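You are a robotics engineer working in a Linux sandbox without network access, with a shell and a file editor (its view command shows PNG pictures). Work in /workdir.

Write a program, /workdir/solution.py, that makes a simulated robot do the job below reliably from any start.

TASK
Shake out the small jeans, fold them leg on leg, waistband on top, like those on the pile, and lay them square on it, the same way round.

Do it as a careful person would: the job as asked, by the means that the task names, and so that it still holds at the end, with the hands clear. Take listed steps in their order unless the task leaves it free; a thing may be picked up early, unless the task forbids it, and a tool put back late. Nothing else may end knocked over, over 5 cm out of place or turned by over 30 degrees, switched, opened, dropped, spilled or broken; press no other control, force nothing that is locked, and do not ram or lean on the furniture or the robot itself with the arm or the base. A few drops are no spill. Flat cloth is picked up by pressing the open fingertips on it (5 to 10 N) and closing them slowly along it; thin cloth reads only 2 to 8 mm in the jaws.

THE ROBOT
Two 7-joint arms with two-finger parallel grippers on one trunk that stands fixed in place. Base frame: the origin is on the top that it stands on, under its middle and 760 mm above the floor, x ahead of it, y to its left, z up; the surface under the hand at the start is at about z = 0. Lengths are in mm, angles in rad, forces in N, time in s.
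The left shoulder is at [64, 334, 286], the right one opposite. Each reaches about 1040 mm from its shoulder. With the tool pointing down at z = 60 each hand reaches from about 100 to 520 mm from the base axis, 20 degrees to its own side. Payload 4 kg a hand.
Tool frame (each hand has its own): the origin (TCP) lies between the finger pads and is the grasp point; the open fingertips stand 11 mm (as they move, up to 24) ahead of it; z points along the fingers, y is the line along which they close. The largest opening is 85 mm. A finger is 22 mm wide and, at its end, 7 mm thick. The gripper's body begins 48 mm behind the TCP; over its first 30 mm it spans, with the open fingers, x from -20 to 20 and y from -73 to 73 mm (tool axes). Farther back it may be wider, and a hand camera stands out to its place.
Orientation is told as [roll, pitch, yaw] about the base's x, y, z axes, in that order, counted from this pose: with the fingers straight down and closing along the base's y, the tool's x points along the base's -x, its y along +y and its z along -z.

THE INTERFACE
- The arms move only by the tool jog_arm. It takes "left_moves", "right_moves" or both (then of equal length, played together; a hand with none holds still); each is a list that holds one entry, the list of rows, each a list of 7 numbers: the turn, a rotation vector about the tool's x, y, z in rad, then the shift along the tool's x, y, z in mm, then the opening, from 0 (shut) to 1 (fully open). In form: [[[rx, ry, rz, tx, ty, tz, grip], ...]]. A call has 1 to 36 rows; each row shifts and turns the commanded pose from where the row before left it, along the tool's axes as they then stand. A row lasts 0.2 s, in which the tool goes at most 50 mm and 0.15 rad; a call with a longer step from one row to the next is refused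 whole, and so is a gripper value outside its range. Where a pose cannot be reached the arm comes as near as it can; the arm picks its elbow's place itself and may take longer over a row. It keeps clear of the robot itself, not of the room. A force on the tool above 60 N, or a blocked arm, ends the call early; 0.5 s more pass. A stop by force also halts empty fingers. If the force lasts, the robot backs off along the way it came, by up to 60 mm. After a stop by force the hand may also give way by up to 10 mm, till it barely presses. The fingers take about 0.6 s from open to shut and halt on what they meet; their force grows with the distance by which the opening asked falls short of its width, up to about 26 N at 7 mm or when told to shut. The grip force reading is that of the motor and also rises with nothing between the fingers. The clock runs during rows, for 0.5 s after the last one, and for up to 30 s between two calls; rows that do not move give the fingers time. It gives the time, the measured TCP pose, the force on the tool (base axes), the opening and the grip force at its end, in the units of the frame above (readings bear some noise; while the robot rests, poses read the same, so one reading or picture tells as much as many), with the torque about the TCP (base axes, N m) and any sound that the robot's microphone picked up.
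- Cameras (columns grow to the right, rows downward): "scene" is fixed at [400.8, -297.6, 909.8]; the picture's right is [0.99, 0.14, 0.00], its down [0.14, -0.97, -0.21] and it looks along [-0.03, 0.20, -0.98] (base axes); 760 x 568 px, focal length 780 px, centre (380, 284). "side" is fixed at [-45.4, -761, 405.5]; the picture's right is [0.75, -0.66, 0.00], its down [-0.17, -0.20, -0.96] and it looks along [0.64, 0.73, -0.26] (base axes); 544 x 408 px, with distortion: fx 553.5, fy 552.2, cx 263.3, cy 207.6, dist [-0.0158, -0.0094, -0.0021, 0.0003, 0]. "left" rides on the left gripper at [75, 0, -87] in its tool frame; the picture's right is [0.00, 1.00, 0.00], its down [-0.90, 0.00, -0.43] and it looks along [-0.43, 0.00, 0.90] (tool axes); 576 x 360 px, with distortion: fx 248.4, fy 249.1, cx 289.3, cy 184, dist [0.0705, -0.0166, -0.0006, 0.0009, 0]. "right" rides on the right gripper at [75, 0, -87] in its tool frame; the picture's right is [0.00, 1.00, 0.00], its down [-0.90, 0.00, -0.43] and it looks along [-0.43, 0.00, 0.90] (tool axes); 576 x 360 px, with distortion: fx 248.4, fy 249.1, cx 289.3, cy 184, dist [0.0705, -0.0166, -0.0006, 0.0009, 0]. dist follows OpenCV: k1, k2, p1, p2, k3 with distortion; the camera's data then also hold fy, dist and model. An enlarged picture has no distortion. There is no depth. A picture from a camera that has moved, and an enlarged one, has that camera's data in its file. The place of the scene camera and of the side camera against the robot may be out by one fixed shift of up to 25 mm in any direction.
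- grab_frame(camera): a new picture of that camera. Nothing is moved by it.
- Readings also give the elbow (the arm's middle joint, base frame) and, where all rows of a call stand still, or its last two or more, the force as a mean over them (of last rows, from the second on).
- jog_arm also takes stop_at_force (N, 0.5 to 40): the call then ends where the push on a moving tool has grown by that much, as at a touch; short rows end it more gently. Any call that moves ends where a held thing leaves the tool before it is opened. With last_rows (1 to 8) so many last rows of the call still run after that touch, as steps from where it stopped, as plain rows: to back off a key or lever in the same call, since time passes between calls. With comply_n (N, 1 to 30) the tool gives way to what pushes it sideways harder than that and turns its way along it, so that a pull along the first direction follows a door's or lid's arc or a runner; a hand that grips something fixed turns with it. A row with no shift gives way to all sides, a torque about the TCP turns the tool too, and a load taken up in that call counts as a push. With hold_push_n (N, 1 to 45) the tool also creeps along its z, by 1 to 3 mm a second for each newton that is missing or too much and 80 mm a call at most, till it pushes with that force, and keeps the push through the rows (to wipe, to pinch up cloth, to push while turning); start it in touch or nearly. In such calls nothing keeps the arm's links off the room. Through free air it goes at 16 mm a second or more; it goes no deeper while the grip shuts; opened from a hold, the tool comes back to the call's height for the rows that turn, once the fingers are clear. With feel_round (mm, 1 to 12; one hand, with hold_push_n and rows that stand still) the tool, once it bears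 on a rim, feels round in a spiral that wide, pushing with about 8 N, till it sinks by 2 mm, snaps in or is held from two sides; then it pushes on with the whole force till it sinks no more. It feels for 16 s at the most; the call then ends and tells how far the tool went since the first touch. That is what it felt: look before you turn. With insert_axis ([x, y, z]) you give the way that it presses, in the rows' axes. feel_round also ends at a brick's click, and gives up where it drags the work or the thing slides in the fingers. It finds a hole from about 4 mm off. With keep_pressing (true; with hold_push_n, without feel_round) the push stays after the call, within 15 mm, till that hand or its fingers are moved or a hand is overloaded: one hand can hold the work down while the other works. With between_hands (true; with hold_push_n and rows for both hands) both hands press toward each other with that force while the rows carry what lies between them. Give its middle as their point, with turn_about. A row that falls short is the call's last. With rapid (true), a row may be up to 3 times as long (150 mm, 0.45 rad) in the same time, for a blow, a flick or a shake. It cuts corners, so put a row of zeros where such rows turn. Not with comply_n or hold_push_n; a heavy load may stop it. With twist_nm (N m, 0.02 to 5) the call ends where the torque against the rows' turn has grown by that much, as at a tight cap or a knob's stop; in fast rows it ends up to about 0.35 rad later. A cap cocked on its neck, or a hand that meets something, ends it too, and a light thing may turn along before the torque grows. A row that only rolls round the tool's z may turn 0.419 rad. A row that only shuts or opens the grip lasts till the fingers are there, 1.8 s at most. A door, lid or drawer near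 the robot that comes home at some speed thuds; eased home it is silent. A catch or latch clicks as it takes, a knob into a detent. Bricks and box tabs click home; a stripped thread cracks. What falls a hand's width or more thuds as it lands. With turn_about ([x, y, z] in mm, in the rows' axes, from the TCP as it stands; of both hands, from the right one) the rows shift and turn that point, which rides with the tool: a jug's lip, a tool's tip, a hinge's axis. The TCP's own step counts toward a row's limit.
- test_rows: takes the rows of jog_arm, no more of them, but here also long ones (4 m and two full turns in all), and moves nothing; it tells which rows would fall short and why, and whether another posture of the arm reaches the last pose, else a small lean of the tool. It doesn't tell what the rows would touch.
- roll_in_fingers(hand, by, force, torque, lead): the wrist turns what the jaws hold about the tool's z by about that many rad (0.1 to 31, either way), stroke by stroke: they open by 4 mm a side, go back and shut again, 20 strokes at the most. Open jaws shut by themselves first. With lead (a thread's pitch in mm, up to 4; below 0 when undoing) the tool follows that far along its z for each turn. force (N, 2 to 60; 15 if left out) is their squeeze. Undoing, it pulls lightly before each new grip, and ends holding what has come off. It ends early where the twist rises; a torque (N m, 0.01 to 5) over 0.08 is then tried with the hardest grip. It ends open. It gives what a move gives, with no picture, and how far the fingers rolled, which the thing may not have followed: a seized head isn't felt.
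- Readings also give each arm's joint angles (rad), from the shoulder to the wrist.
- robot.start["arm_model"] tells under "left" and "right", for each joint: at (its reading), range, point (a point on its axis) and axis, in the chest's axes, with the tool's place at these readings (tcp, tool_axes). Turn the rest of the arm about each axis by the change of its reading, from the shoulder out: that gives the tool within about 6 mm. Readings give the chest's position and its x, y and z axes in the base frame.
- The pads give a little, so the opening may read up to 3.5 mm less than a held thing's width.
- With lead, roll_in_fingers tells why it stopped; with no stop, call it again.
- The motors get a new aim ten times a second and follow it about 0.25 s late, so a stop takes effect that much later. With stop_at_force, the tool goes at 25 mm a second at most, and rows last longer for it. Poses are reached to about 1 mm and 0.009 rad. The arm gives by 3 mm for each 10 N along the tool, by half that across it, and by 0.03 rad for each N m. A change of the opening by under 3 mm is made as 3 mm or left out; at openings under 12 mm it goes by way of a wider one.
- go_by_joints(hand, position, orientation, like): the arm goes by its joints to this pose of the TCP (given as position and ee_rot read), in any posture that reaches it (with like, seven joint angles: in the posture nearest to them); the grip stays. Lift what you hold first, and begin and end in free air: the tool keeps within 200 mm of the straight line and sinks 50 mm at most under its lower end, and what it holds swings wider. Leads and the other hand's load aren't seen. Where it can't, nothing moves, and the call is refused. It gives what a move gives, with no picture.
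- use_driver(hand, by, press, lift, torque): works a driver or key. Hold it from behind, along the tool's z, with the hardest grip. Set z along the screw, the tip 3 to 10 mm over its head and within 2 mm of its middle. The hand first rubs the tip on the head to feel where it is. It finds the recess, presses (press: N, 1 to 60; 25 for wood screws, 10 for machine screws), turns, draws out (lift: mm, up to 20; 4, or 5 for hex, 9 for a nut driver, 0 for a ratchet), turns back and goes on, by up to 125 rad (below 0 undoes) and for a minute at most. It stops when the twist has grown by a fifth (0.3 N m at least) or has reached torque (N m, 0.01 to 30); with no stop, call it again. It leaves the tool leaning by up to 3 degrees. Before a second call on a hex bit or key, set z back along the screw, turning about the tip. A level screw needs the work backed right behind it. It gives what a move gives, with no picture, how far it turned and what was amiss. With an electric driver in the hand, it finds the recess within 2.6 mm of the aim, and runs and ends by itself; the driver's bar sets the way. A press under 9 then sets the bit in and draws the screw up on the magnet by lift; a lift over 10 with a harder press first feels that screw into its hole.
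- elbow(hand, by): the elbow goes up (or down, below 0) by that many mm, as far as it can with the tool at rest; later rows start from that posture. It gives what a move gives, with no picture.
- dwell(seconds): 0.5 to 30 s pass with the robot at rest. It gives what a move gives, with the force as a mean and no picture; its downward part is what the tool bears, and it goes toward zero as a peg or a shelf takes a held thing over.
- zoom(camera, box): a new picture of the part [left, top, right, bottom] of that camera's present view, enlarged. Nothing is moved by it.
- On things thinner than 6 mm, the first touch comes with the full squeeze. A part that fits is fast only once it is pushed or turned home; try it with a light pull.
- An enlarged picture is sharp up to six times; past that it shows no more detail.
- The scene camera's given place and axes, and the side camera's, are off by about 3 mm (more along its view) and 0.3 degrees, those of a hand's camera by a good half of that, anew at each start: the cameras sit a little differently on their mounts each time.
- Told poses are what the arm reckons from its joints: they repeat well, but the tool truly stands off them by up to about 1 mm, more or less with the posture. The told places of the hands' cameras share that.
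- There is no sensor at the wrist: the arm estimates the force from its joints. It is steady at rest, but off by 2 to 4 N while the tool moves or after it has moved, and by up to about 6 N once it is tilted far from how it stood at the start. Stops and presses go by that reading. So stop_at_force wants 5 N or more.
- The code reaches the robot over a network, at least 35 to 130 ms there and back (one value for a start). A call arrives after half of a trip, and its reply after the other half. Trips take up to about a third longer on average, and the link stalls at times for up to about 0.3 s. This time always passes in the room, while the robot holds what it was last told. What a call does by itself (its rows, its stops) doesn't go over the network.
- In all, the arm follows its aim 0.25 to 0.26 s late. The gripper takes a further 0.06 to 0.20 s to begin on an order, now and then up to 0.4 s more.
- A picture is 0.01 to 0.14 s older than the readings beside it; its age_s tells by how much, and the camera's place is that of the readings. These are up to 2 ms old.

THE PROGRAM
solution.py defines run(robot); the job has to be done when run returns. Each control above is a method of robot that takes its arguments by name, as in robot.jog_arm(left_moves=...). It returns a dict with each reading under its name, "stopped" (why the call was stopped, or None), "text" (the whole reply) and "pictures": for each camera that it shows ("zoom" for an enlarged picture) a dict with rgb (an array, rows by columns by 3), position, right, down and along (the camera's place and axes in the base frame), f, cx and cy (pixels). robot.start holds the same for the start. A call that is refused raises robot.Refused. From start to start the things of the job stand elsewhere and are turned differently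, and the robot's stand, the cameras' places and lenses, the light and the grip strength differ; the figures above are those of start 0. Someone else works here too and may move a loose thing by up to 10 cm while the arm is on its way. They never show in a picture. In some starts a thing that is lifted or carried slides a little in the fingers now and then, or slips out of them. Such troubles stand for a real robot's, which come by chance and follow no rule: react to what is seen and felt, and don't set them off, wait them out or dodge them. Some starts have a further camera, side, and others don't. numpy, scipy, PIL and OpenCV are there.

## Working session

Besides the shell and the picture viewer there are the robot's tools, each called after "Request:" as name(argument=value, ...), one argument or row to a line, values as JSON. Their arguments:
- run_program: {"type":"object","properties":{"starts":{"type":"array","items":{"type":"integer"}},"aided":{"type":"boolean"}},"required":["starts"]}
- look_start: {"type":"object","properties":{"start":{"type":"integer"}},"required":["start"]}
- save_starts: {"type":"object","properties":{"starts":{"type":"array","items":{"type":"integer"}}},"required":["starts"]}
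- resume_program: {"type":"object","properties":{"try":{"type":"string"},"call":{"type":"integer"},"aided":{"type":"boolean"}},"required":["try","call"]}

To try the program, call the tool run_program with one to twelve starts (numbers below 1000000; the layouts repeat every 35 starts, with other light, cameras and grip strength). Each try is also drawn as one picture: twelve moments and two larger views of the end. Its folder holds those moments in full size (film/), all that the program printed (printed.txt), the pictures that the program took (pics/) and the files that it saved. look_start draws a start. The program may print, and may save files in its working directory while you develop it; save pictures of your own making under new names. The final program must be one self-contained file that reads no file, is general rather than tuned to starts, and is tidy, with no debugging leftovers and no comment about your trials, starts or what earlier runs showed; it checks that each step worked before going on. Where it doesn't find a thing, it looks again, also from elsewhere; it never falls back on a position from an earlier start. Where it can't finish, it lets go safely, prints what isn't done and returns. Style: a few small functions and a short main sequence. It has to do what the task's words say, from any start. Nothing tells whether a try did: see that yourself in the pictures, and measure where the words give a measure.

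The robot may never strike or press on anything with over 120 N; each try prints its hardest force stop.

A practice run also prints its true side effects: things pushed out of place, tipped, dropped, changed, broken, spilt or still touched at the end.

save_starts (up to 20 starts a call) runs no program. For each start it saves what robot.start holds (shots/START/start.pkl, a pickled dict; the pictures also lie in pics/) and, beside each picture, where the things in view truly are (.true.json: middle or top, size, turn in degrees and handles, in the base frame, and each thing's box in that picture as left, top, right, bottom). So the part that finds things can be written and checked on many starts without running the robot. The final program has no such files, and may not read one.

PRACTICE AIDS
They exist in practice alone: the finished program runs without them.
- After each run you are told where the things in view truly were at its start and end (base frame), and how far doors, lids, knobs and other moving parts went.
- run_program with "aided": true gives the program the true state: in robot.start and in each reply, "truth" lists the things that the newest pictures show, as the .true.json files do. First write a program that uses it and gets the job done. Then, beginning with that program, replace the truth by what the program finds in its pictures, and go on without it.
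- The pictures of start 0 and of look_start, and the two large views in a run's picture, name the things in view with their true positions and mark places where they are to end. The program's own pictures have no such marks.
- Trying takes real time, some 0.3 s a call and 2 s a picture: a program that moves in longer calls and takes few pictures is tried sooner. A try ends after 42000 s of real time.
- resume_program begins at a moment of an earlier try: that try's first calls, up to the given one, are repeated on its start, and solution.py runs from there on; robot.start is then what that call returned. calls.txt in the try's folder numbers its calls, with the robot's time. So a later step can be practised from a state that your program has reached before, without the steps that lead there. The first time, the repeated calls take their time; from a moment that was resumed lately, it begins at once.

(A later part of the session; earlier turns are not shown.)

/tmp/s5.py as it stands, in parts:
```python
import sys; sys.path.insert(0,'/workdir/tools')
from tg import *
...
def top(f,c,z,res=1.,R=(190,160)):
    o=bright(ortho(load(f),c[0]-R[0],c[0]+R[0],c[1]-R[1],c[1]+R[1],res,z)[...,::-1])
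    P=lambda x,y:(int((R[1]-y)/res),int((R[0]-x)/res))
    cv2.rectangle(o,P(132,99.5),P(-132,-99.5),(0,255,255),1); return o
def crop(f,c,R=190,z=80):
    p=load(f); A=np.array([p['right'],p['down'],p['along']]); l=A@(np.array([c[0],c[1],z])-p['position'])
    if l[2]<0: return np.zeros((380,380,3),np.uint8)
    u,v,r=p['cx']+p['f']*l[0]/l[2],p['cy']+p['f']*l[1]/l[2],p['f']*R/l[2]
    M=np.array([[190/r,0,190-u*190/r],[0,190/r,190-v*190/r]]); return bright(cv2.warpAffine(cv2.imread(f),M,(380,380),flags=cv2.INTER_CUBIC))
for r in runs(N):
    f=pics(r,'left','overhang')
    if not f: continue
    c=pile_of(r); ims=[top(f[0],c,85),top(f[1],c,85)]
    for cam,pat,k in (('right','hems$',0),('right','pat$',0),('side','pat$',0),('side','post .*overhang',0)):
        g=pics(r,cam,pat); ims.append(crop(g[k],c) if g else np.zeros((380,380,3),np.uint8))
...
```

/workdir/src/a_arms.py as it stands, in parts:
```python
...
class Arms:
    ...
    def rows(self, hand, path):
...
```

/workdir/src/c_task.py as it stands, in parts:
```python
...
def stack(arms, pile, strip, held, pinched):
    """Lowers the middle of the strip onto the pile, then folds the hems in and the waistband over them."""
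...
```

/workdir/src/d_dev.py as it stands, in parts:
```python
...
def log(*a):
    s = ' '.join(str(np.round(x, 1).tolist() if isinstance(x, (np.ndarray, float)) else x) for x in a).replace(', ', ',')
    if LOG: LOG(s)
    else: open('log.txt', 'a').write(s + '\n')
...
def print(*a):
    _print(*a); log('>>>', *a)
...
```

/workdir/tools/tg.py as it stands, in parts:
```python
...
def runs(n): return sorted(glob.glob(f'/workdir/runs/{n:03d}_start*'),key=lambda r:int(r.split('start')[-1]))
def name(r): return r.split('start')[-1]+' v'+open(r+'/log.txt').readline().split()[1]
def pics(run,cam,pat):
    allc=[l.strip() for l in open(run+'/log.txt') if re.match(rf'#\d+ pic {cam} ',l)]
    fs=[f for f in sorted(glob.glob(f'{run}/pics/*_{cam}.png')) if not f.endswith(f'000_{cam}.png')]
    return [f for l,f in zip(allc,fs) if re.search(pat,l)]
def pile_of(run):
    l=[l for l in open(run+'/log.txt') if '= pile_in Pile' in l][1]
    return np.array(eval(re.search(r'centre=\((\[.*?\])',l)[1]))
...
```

```bash
cd /workdir; python3 - <<'E'
import re,ast
for s in (178,185,187,200):
    L=open(f'runs/014_start{s}/log.txt').read().split('\n')
    print('==',s); t=0
    for i,l in enumerate(L):
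        m=re.match(r'#\d+ \[([\d.]+)/',l)
        if m: t=m[1]; last=l
        if 'pic left swing' in l and L[i+1].startswith('    T'):
            d=ast.literal_eval(L[i+1][6:]); print(t,d['own_corners'],d.get('neck'))
E
sed -i "s/pics(r,'left','overhang')/pics(r,'left','inspect')/; s/'post .\*overhang'/'pre .*inspect'/" /tmp/s5.py; python3 /tmp/s5.py 14
```

```text
== 178
141.6 [[291, 302, 72], [501, 408, 89], [511, 419, 766], [304, 415, 757]] [413, 452, 687]
142.8 [[289, 266, 79], [498, 287, 99], [511, 419, 766], [304, 415, 757]] [413, 451, 686]
144.0 [[284, 316, 69], [490, 239, 110], [511, 419, 766], [304, 415, 757]] [414, 451, 687]
145.3 [[279, 396, 62], [484, 254, 107], [511, 419, 766], [304, 415, 757]] [413, 451, 687]
146.5 [[275, 425, 63], [481, 312, 96], [511, 419, 766], [304, 415, 757]] [413, 453, 689]
147.7 [[276, 415, 62], [491, 372, 90], [511, 419, 766], [304, 415, 757]] [413, 453, 689]
148.9 [[282, 391, 63], [500, 423, 90], [511, 419, 766], [304, 415, 757]] [413, 453, 689]
231.3 [[255, 424, 782], [513, 437, 712], [555, 473, 97], [304, 493, 82]] [428, 470, 85]
232.5 [[260, 426, 781], [503, 444, 716], [548, 529, 106], [320, 442, 76]] [445, 452, 83]
233.7 [[263, 428, 781], [502, 439, 713], [564, 387, 95], [314, 389, 75]] [437, 360, 84]
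234.9 [[266, 429, 781], [504, 435, 711], [555, 310, 100], [315, 376, 76]] [428, 319, 88]
236.1 [[265, 429, 781], [505, 435, 711], [558, 344, 97], [310, 379, 76]] [430, 339, 86]
237.3 [[262, 428, 781], [507, 437, 712], [559, 408, 94], [309, 391, 76]] [434, 376, 83]
238.5 [[261, 427, 781], [507, 437, 712], [559, 427, 94], [310, 395, 75]] [436, 388, 82]
297.7 [[300, 256, 78], [527, 322, 99], [514, 433, 757], [296, 410, 758]] [412, 447, 704]
299.0 [[300, 272, 74], [529, 252, 113], [513, 434, 756], [296, 410, 758]] [413, 447, 704]
300.2 [[294, 366, 60], [504, 266, 109], [513, 434, 756], [296, 410, 758]] [413, 448, 705]
301.4 [[285, 458, 60], [485, 337, 97], [514, 433, 757], [296, 410, 758]] [413, 448, 705]
302.6 [[284, 450, 60], [485, 384, 94], [515, 432, 757], [296, 410, 758]] [413, 448, 705]
303.8 [[291, 409, 58], [488, 394, 94], [515, 432, 757], [296, 410, 758]] [413, 448, 705]
305.0 [[295, 383, 59], [493, 370, 95], [515, 433, 757], [296, 410, 758]] [413, 448, 705]
362.6 [[271, 449, 777], [484, 438, 716], [557, 342, 103], [308, 331, 77]] [433, 311, 87]
363.8 [[272, 449, 779], [496, 436, 711], [548, 318, 106], [304, 365, 74]] [426, 337, 84]
365.0 [[271, 449, 781], [500, 438, 711], [542, 365, 101], [309, 436, 73]] [431, 410, 79]
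366.2 [[267, 449, 780], [495, 441, 714], [555, 409, 100], [307, 430, 73]] [432, 413, 80]
367.4 [[268, 449, 779], [489, 440, 715], [558, 409, 100], [309, 393, 73]] [434, 385, 81]
368.6 [[268, 449, 779], [491, 439, 714], [556, 384, 100], [306, 383, 73]] [432, 369, 82]
369.8 [[269, 449, 779], [495, 439, 712], [552, 370, 101], [305, 401, 73]] [429, 381, 81]
== 185
143.7 [[303, 607, 109], [590, 592, 119], [502, 390, 777], [277, 364, 766]] [398, 388, 753]
144.8 [[294, 433, 70], [436, 466, 84], [504, 383, 776], [277, 366, 766]] [398, 389, 752]
145.9 [[281, 261, 81], [409, 272, 89], [504, 384, 776], [276, 366, 765]] [398, 389, 752]
147.0 [[276, 268, 80], [505, 209, 97], [503, 389, 776], [277, 366, 765]] [398, 389, 752]
148.2 [[286, 369, 69], [523, 270, 85], [503, 389, 776], [277, 366, 766]] [398, 389, 752]
149.3 [[299, 410, 69], [477, 358, 76], [504, 386, 777], [277, 366, 766]] [398, 389, 752]
150.4 [[300, 373, 68], [460, 379, 76], [504, 385, 777], [277, 366, 766]] [398, 389, 752]
229.5 [[267, 402, 785], [478, 414, 712], [539, 261, 95], [293, 240, 101]] [416, 223, 100]
230.6 [[268, 402, 785], [492, 418, 708], [530, 280, 91], [286, 312, 90]] [407, 295, 86]
231.8 [[267, 401, 788], [496, 423, 709], [525, 386, 84], [287, 439, 88]] [406, 416, 81]
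233.0 [[267, 402, 786], [491, 422, 710], [532, 392, 84], [286, 401, 86]] [408, 383, 81]
234.1 [[265, 401, 786], [486, 417, 710], [535, 345, 85], [288, 323, 88]] [411, 317, 85]
235.2 [[267, 402, 786], [489, 419, 709], [533, 345, 85], [286, 349, 86]] [408, 330, 83]
236.4 [[267, 402, 787], [492, 420, 709], [531, 367, 84], [286, 396, 86]] [407, 372, 81]
== 187
168.1 [[285, 11, 74], [485, -2, 88], [511, 48, 756], [278, 31, 764]] [395, 43, 743]
169.3 [[287, 20, 75], [487, 5, 88], [511, 47, 756], [278, 31, 765]] [395, 43, 743]
170.5 [[289, 10, 75], [484, -1, 88], [511, 48, 756], [278, 31, 765]] [395, 43, 743]
171.7 [[289, -3, 75], [483, -16, 89], [511, 47, 756], [278, 32, 765]] [395, 43, 743]
172.9 [[292, -8, 75], [484, -24, 90], [511, 47, 756], [278, 32, 765]] [395, 43, 743]
174.1 [[300, -2, 75], [484, -15, 89], [511, 47, 756], [278, 32, 765]] [395, 43, 743]
175.2 [[292, 5, 75], [491, -11, 89], [511, 47, 756], [278, 31, 765]] [395, 43, 743]
231.0 [[278, 350, 788], [503, 352, 751], [557, 185, 183], [322, 223, 133]] [441, 201, 153]
232.2 [[277, 350, 786], [503, 354, 751], [560, 331, 168], [330, 373, 126]] [451, 365, 141]
233.4 [[277, 349, 786], [502, 355, 752], [563, 398, 173], [332, 447, 136]] [453, 436, 150]
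234.7 [[277, 349, 786], [503, 354, 752], [558, 358, 169], [329, 413, 131]] [450, 398, 145]
235.8 [[277, 349, 787], [503, 353, 751], [553, 289, 168], [326, 350, 125]] [446, 330, 140]
237.0 [[277, 349, 787], [503, 352, 751], [551, 238, 173], [325, 304, 126]] [444, 278, 142]
238.2 [[277, 350, 787], [503, 352, 751], [552, 241, 173], [326, 309, 125]] [445, 282, 142]
== 200
144.9 [[277, 143, 202], [416, 189, 179], [512, 230, 761], [350, 311, 663]] [450, 257, 681]
146.1 [[281, 140, 202], [419, 179, 180], [512, 230, 761], [350, 310, 661]] [450, 256, 680]
147.3 [[281, 136, 202], [415, 175, 180], [512, 230, 761], [350, 309, 661]] [450, 256, 680]
148.4 [[280, 135, 203], [413, 173, 181], [512, 230, 761], [350, 309, 661]] [450, 256, 680]
149.6 [[277, 135, 203], [414, 172, 181], [512, 230, 761], [350, 309, 661]] [450, 256, 680]
150.8 [[273, 136, 203], [416, 172, 180], [512, 230, 761], [350, 309, 661]] [450, 256, 680]
152.0 [[271, 137, 203], [417, 174, 180], [512, 230, 761], [350, 309, 661]] [450, 256, 680]
210.2 [[337, 400, 713], [467, 354, 771], [512, 373, 90], [285, 370, 115]] [398, 361, 98]
211.4 [[336, 406, 716], [466, 354, 771], [516, 438, 96], [293, 443, 121]] [403, 437, 104]
212.6 [[339, 402, 716], [466, 354, 771], [508, 348, 90], [286, 393, 116]] [391, 348, 98]
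213.8 [[341, 401, 715], [466, 354, 771], [500, 285, 93], [281, 326, 115]] [383, 270, 103]
214.9 [[338, 399, 713], [466, 354, 771], [504, 317, 90], [279, 314, 117]] [390, 288, 102]
216.1 [[337, 399, 712], [466, 354, 771], [509, 367, 90], [284, 346, 116]] [396, 338, 99]
217.3 [[337, 401, 714], [466, 354, 771], [510, 366, 90], [284, 370, 115]] [395, 349, 99]
287.4 [[286, 224, 70], [480, 205, 94], [495, 236, 769], [301, 218, 755]] [411, 253, 699]
288.5 [[279, 245, 72], [489, 229, 94], [495, 235, 768], [301, 218, 755]] [411, 253, 699]
289.7 [[285, 206, 70], [492, 211, 93], [495, 235, 768], [301, 218, 755]] [411, 252, 699]
290.9 [[290, 163, 73], [485, 178, 94], [495, 235, 768], [301, 218, 755]] [411, 252, 698]
292.0 [[288, 166, 73], [479, 167, 95], [495, 235, 768], [301, 218, 755]] [411, 252, 698]
293.3 [[284, 191, 71], [474, 162, 95], [495, 235, 768], [301, 218, 755]] [411, 252, 698]
294.5 [[281, 208, 71], [479, 172, 94], [495, 235, 768], [301, 218, 755]] [411, 252, 699]
353.2 [[327, 382, 771], [473, 368, 758], [533, 464, 131], [311, 468, 130]] [432, 434, 120]
354.3 [[329, 382, 772], [473, 367, 757], [523, 472, 132], [304, 460, 128]] [426, 426, 119]
355.5 [[330, 380, 773], [472, 367, 757], [499, 382, 119], [297, 361, 121]] [413, 317, 114]
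356.7 [[330, 380, 773], [473, 367, 757], [502, 333, 119], [293, 308, 123]] [414, 273, 119]
357.9 [[330, 381, 772], [473, 367, 757], [519, 351, 120], [299, 325, 122]] [423, 302, 117]
359.0 [[330, 381, 772], [473, 367, 757], [525, 388, 121], [305, 372, 121]] [428, 346, 115]
360.2 [[330, 381, 772], [473, 367, 757], [523, 395, 121], [303, 387, 121]] [426, 353, 115]
```

View /workdir/viz/a.png

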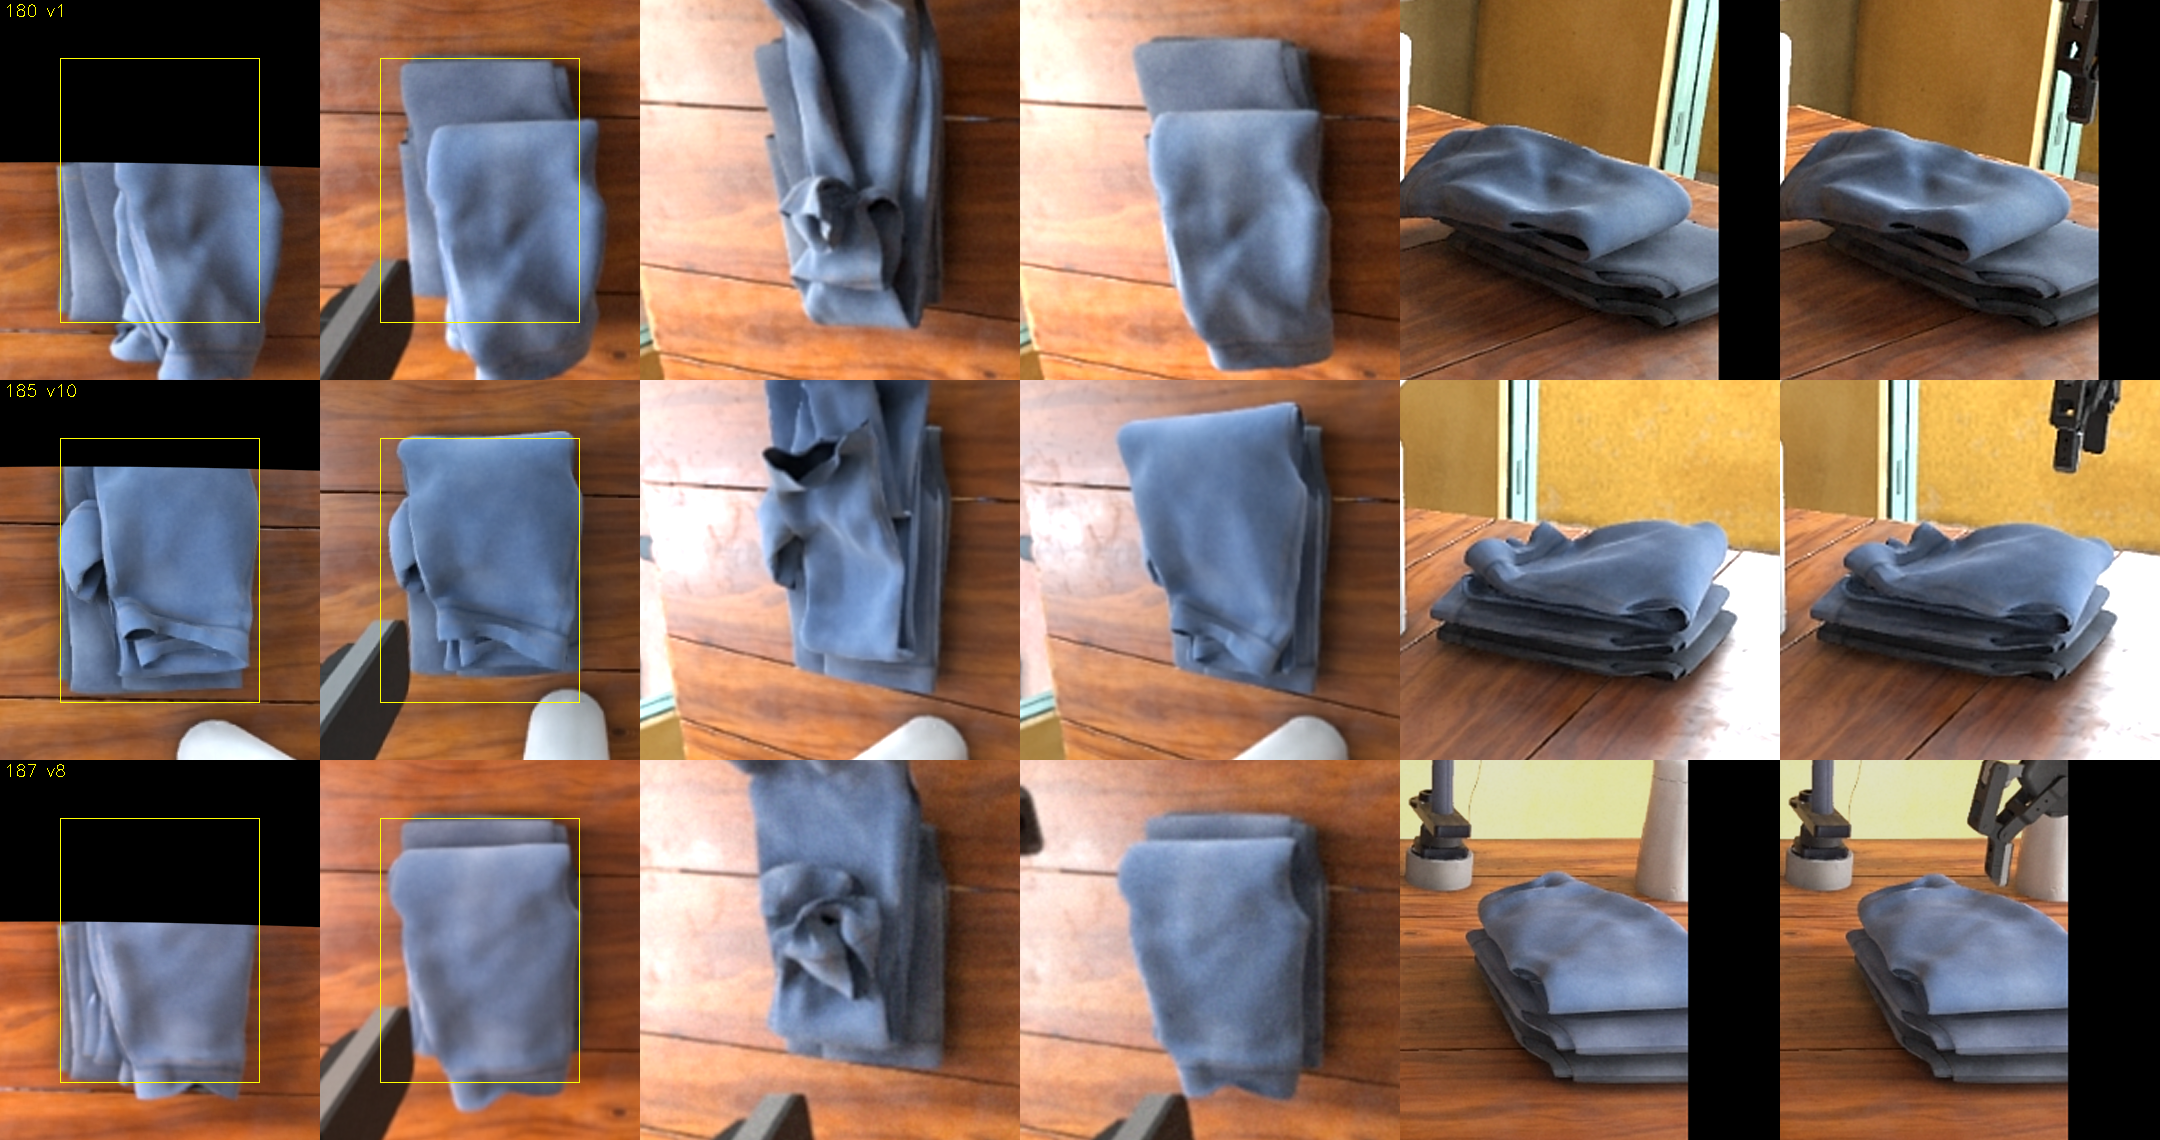

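```bash
cd /workdir; cat tools/tg.py; cat > /tmp/s16.py <<'E'
import sys; sys.path.insert(0,'/workdir/tools')
from tg import *
exec(open('/tmp/s5.py').read().split('for r in runs')[0].split('rows=[]')[1])
N=int(sys.argv[1]); rows=[]
for r in runs(N):
    f=pics(r,'left','smooth')
    if not f: continue
    c=pile_of(r); ims=[]
    for cam,pat,k in (('side','U$',0),('right','hems$',0),('right','held$',0),('side','pre stack.stroke_out',-1)):
        g=pics(r,cam,pat); ims.append(crop(g[k],c,230) if g else np.zeros((380,380,3),np.uint8))
    ims+=[top(f[0],c,85),top(pics(r,'left','inspect')[1],c,85)]
    row=np.hstack(ims); cv2.putText(row,name(r),(4,16),0,.55,(0,255,255),1); rows.append(row)
cv2.imwrite('/workdir/viz/a.png',np.vstack(rows[:4]))
E
python3 /tmp/s16.py 14; cp viz/a.png viz/d.png; sed "s/'inspect'/'overhang'/; s/'pre .\*inspect'/'post .*overhang'/" /tmp/s5.py > /tmp/s5o.py; python3 /tmp/s5o.py 13
```

```text
import sys,re,glob; sys.path.insert(0,'/workdir/tools')
from lib import *; from sheet import sheet
def runs(n): return sorted(glob.glob(f'/workdir/runs/{n:03d}_start*'),key=lambda r:int(r.split('start')[-1]))
def name(r): return r.split('start')[-1]+' v'+open(r+'/log.txt').readline().split()[1]
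def pics(run,cam,pat):
    allc=[l.strip() for l in open(run+'/log.txt') if re.match(rf'#\d+ pic {cam} ',l)]
    fs=[f for f in sorted(glob.glob(f'{run}/pics/*_{cam}.png')) if not f.endswith(f'000_{cam}.png')]
    return [f for l,f in zip(allc,fs) if re.search(pat,l)]
def pile_of(run):
    l=[l for l in open(run+'/log.txt') if '= pile_in Pile' in l][1]
    return np.array(eval(re.search(r'centre=\((\[.*?\])',l)[1]))
def both(a,b,box,res=1.6,z=5):
    A,B=load(a),load(b); oa,ob=ortho(A,*box,res,z),ortho(B,*box,res,z)
    m=int((box[3]-(A['position'][1]+B['position'][1])/2)/res); oa[:,m:]=ob[:,m:]
    return bright(oa[...,::-1])
def bright(o):
    o=o.astype(float); b=o[...,0][o[...,0]>o[...,2]+10]
    k=170/np.percentile(b,70) if len(b)>100 else 1
    return np.clip(o*k,0,255).astype(np.uint8).copy()
def scans(r,pat,res=2.2):
    c=pile_of(r); return [both(a,b,(50,750,c[1]-960,c[1]+20),res) for a,b in zip(pics(r,'left',pat+'.*scan'),pics(r,'right',pat+'.*scan'))]
def stage(n,pat,cols=4,w=470,out='viz/a.png'):
    ims=[];lab=[]
    for r in runs(n):
        for k,o in enumerate(scans(r,pat)): ims.append(o); lab.append(name(r)+f' #{k}')
    sheet(ims,'/workdir/'+out,cols,w,lab)
if __name__=='__main__': stage(int(sys.argv[1]),sys.argv[2],int(sys.argv[3]) if len(sys.argv)>3 else 4,int(sys.argv[4]) if len(sys.argv)>4 else 470)
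```

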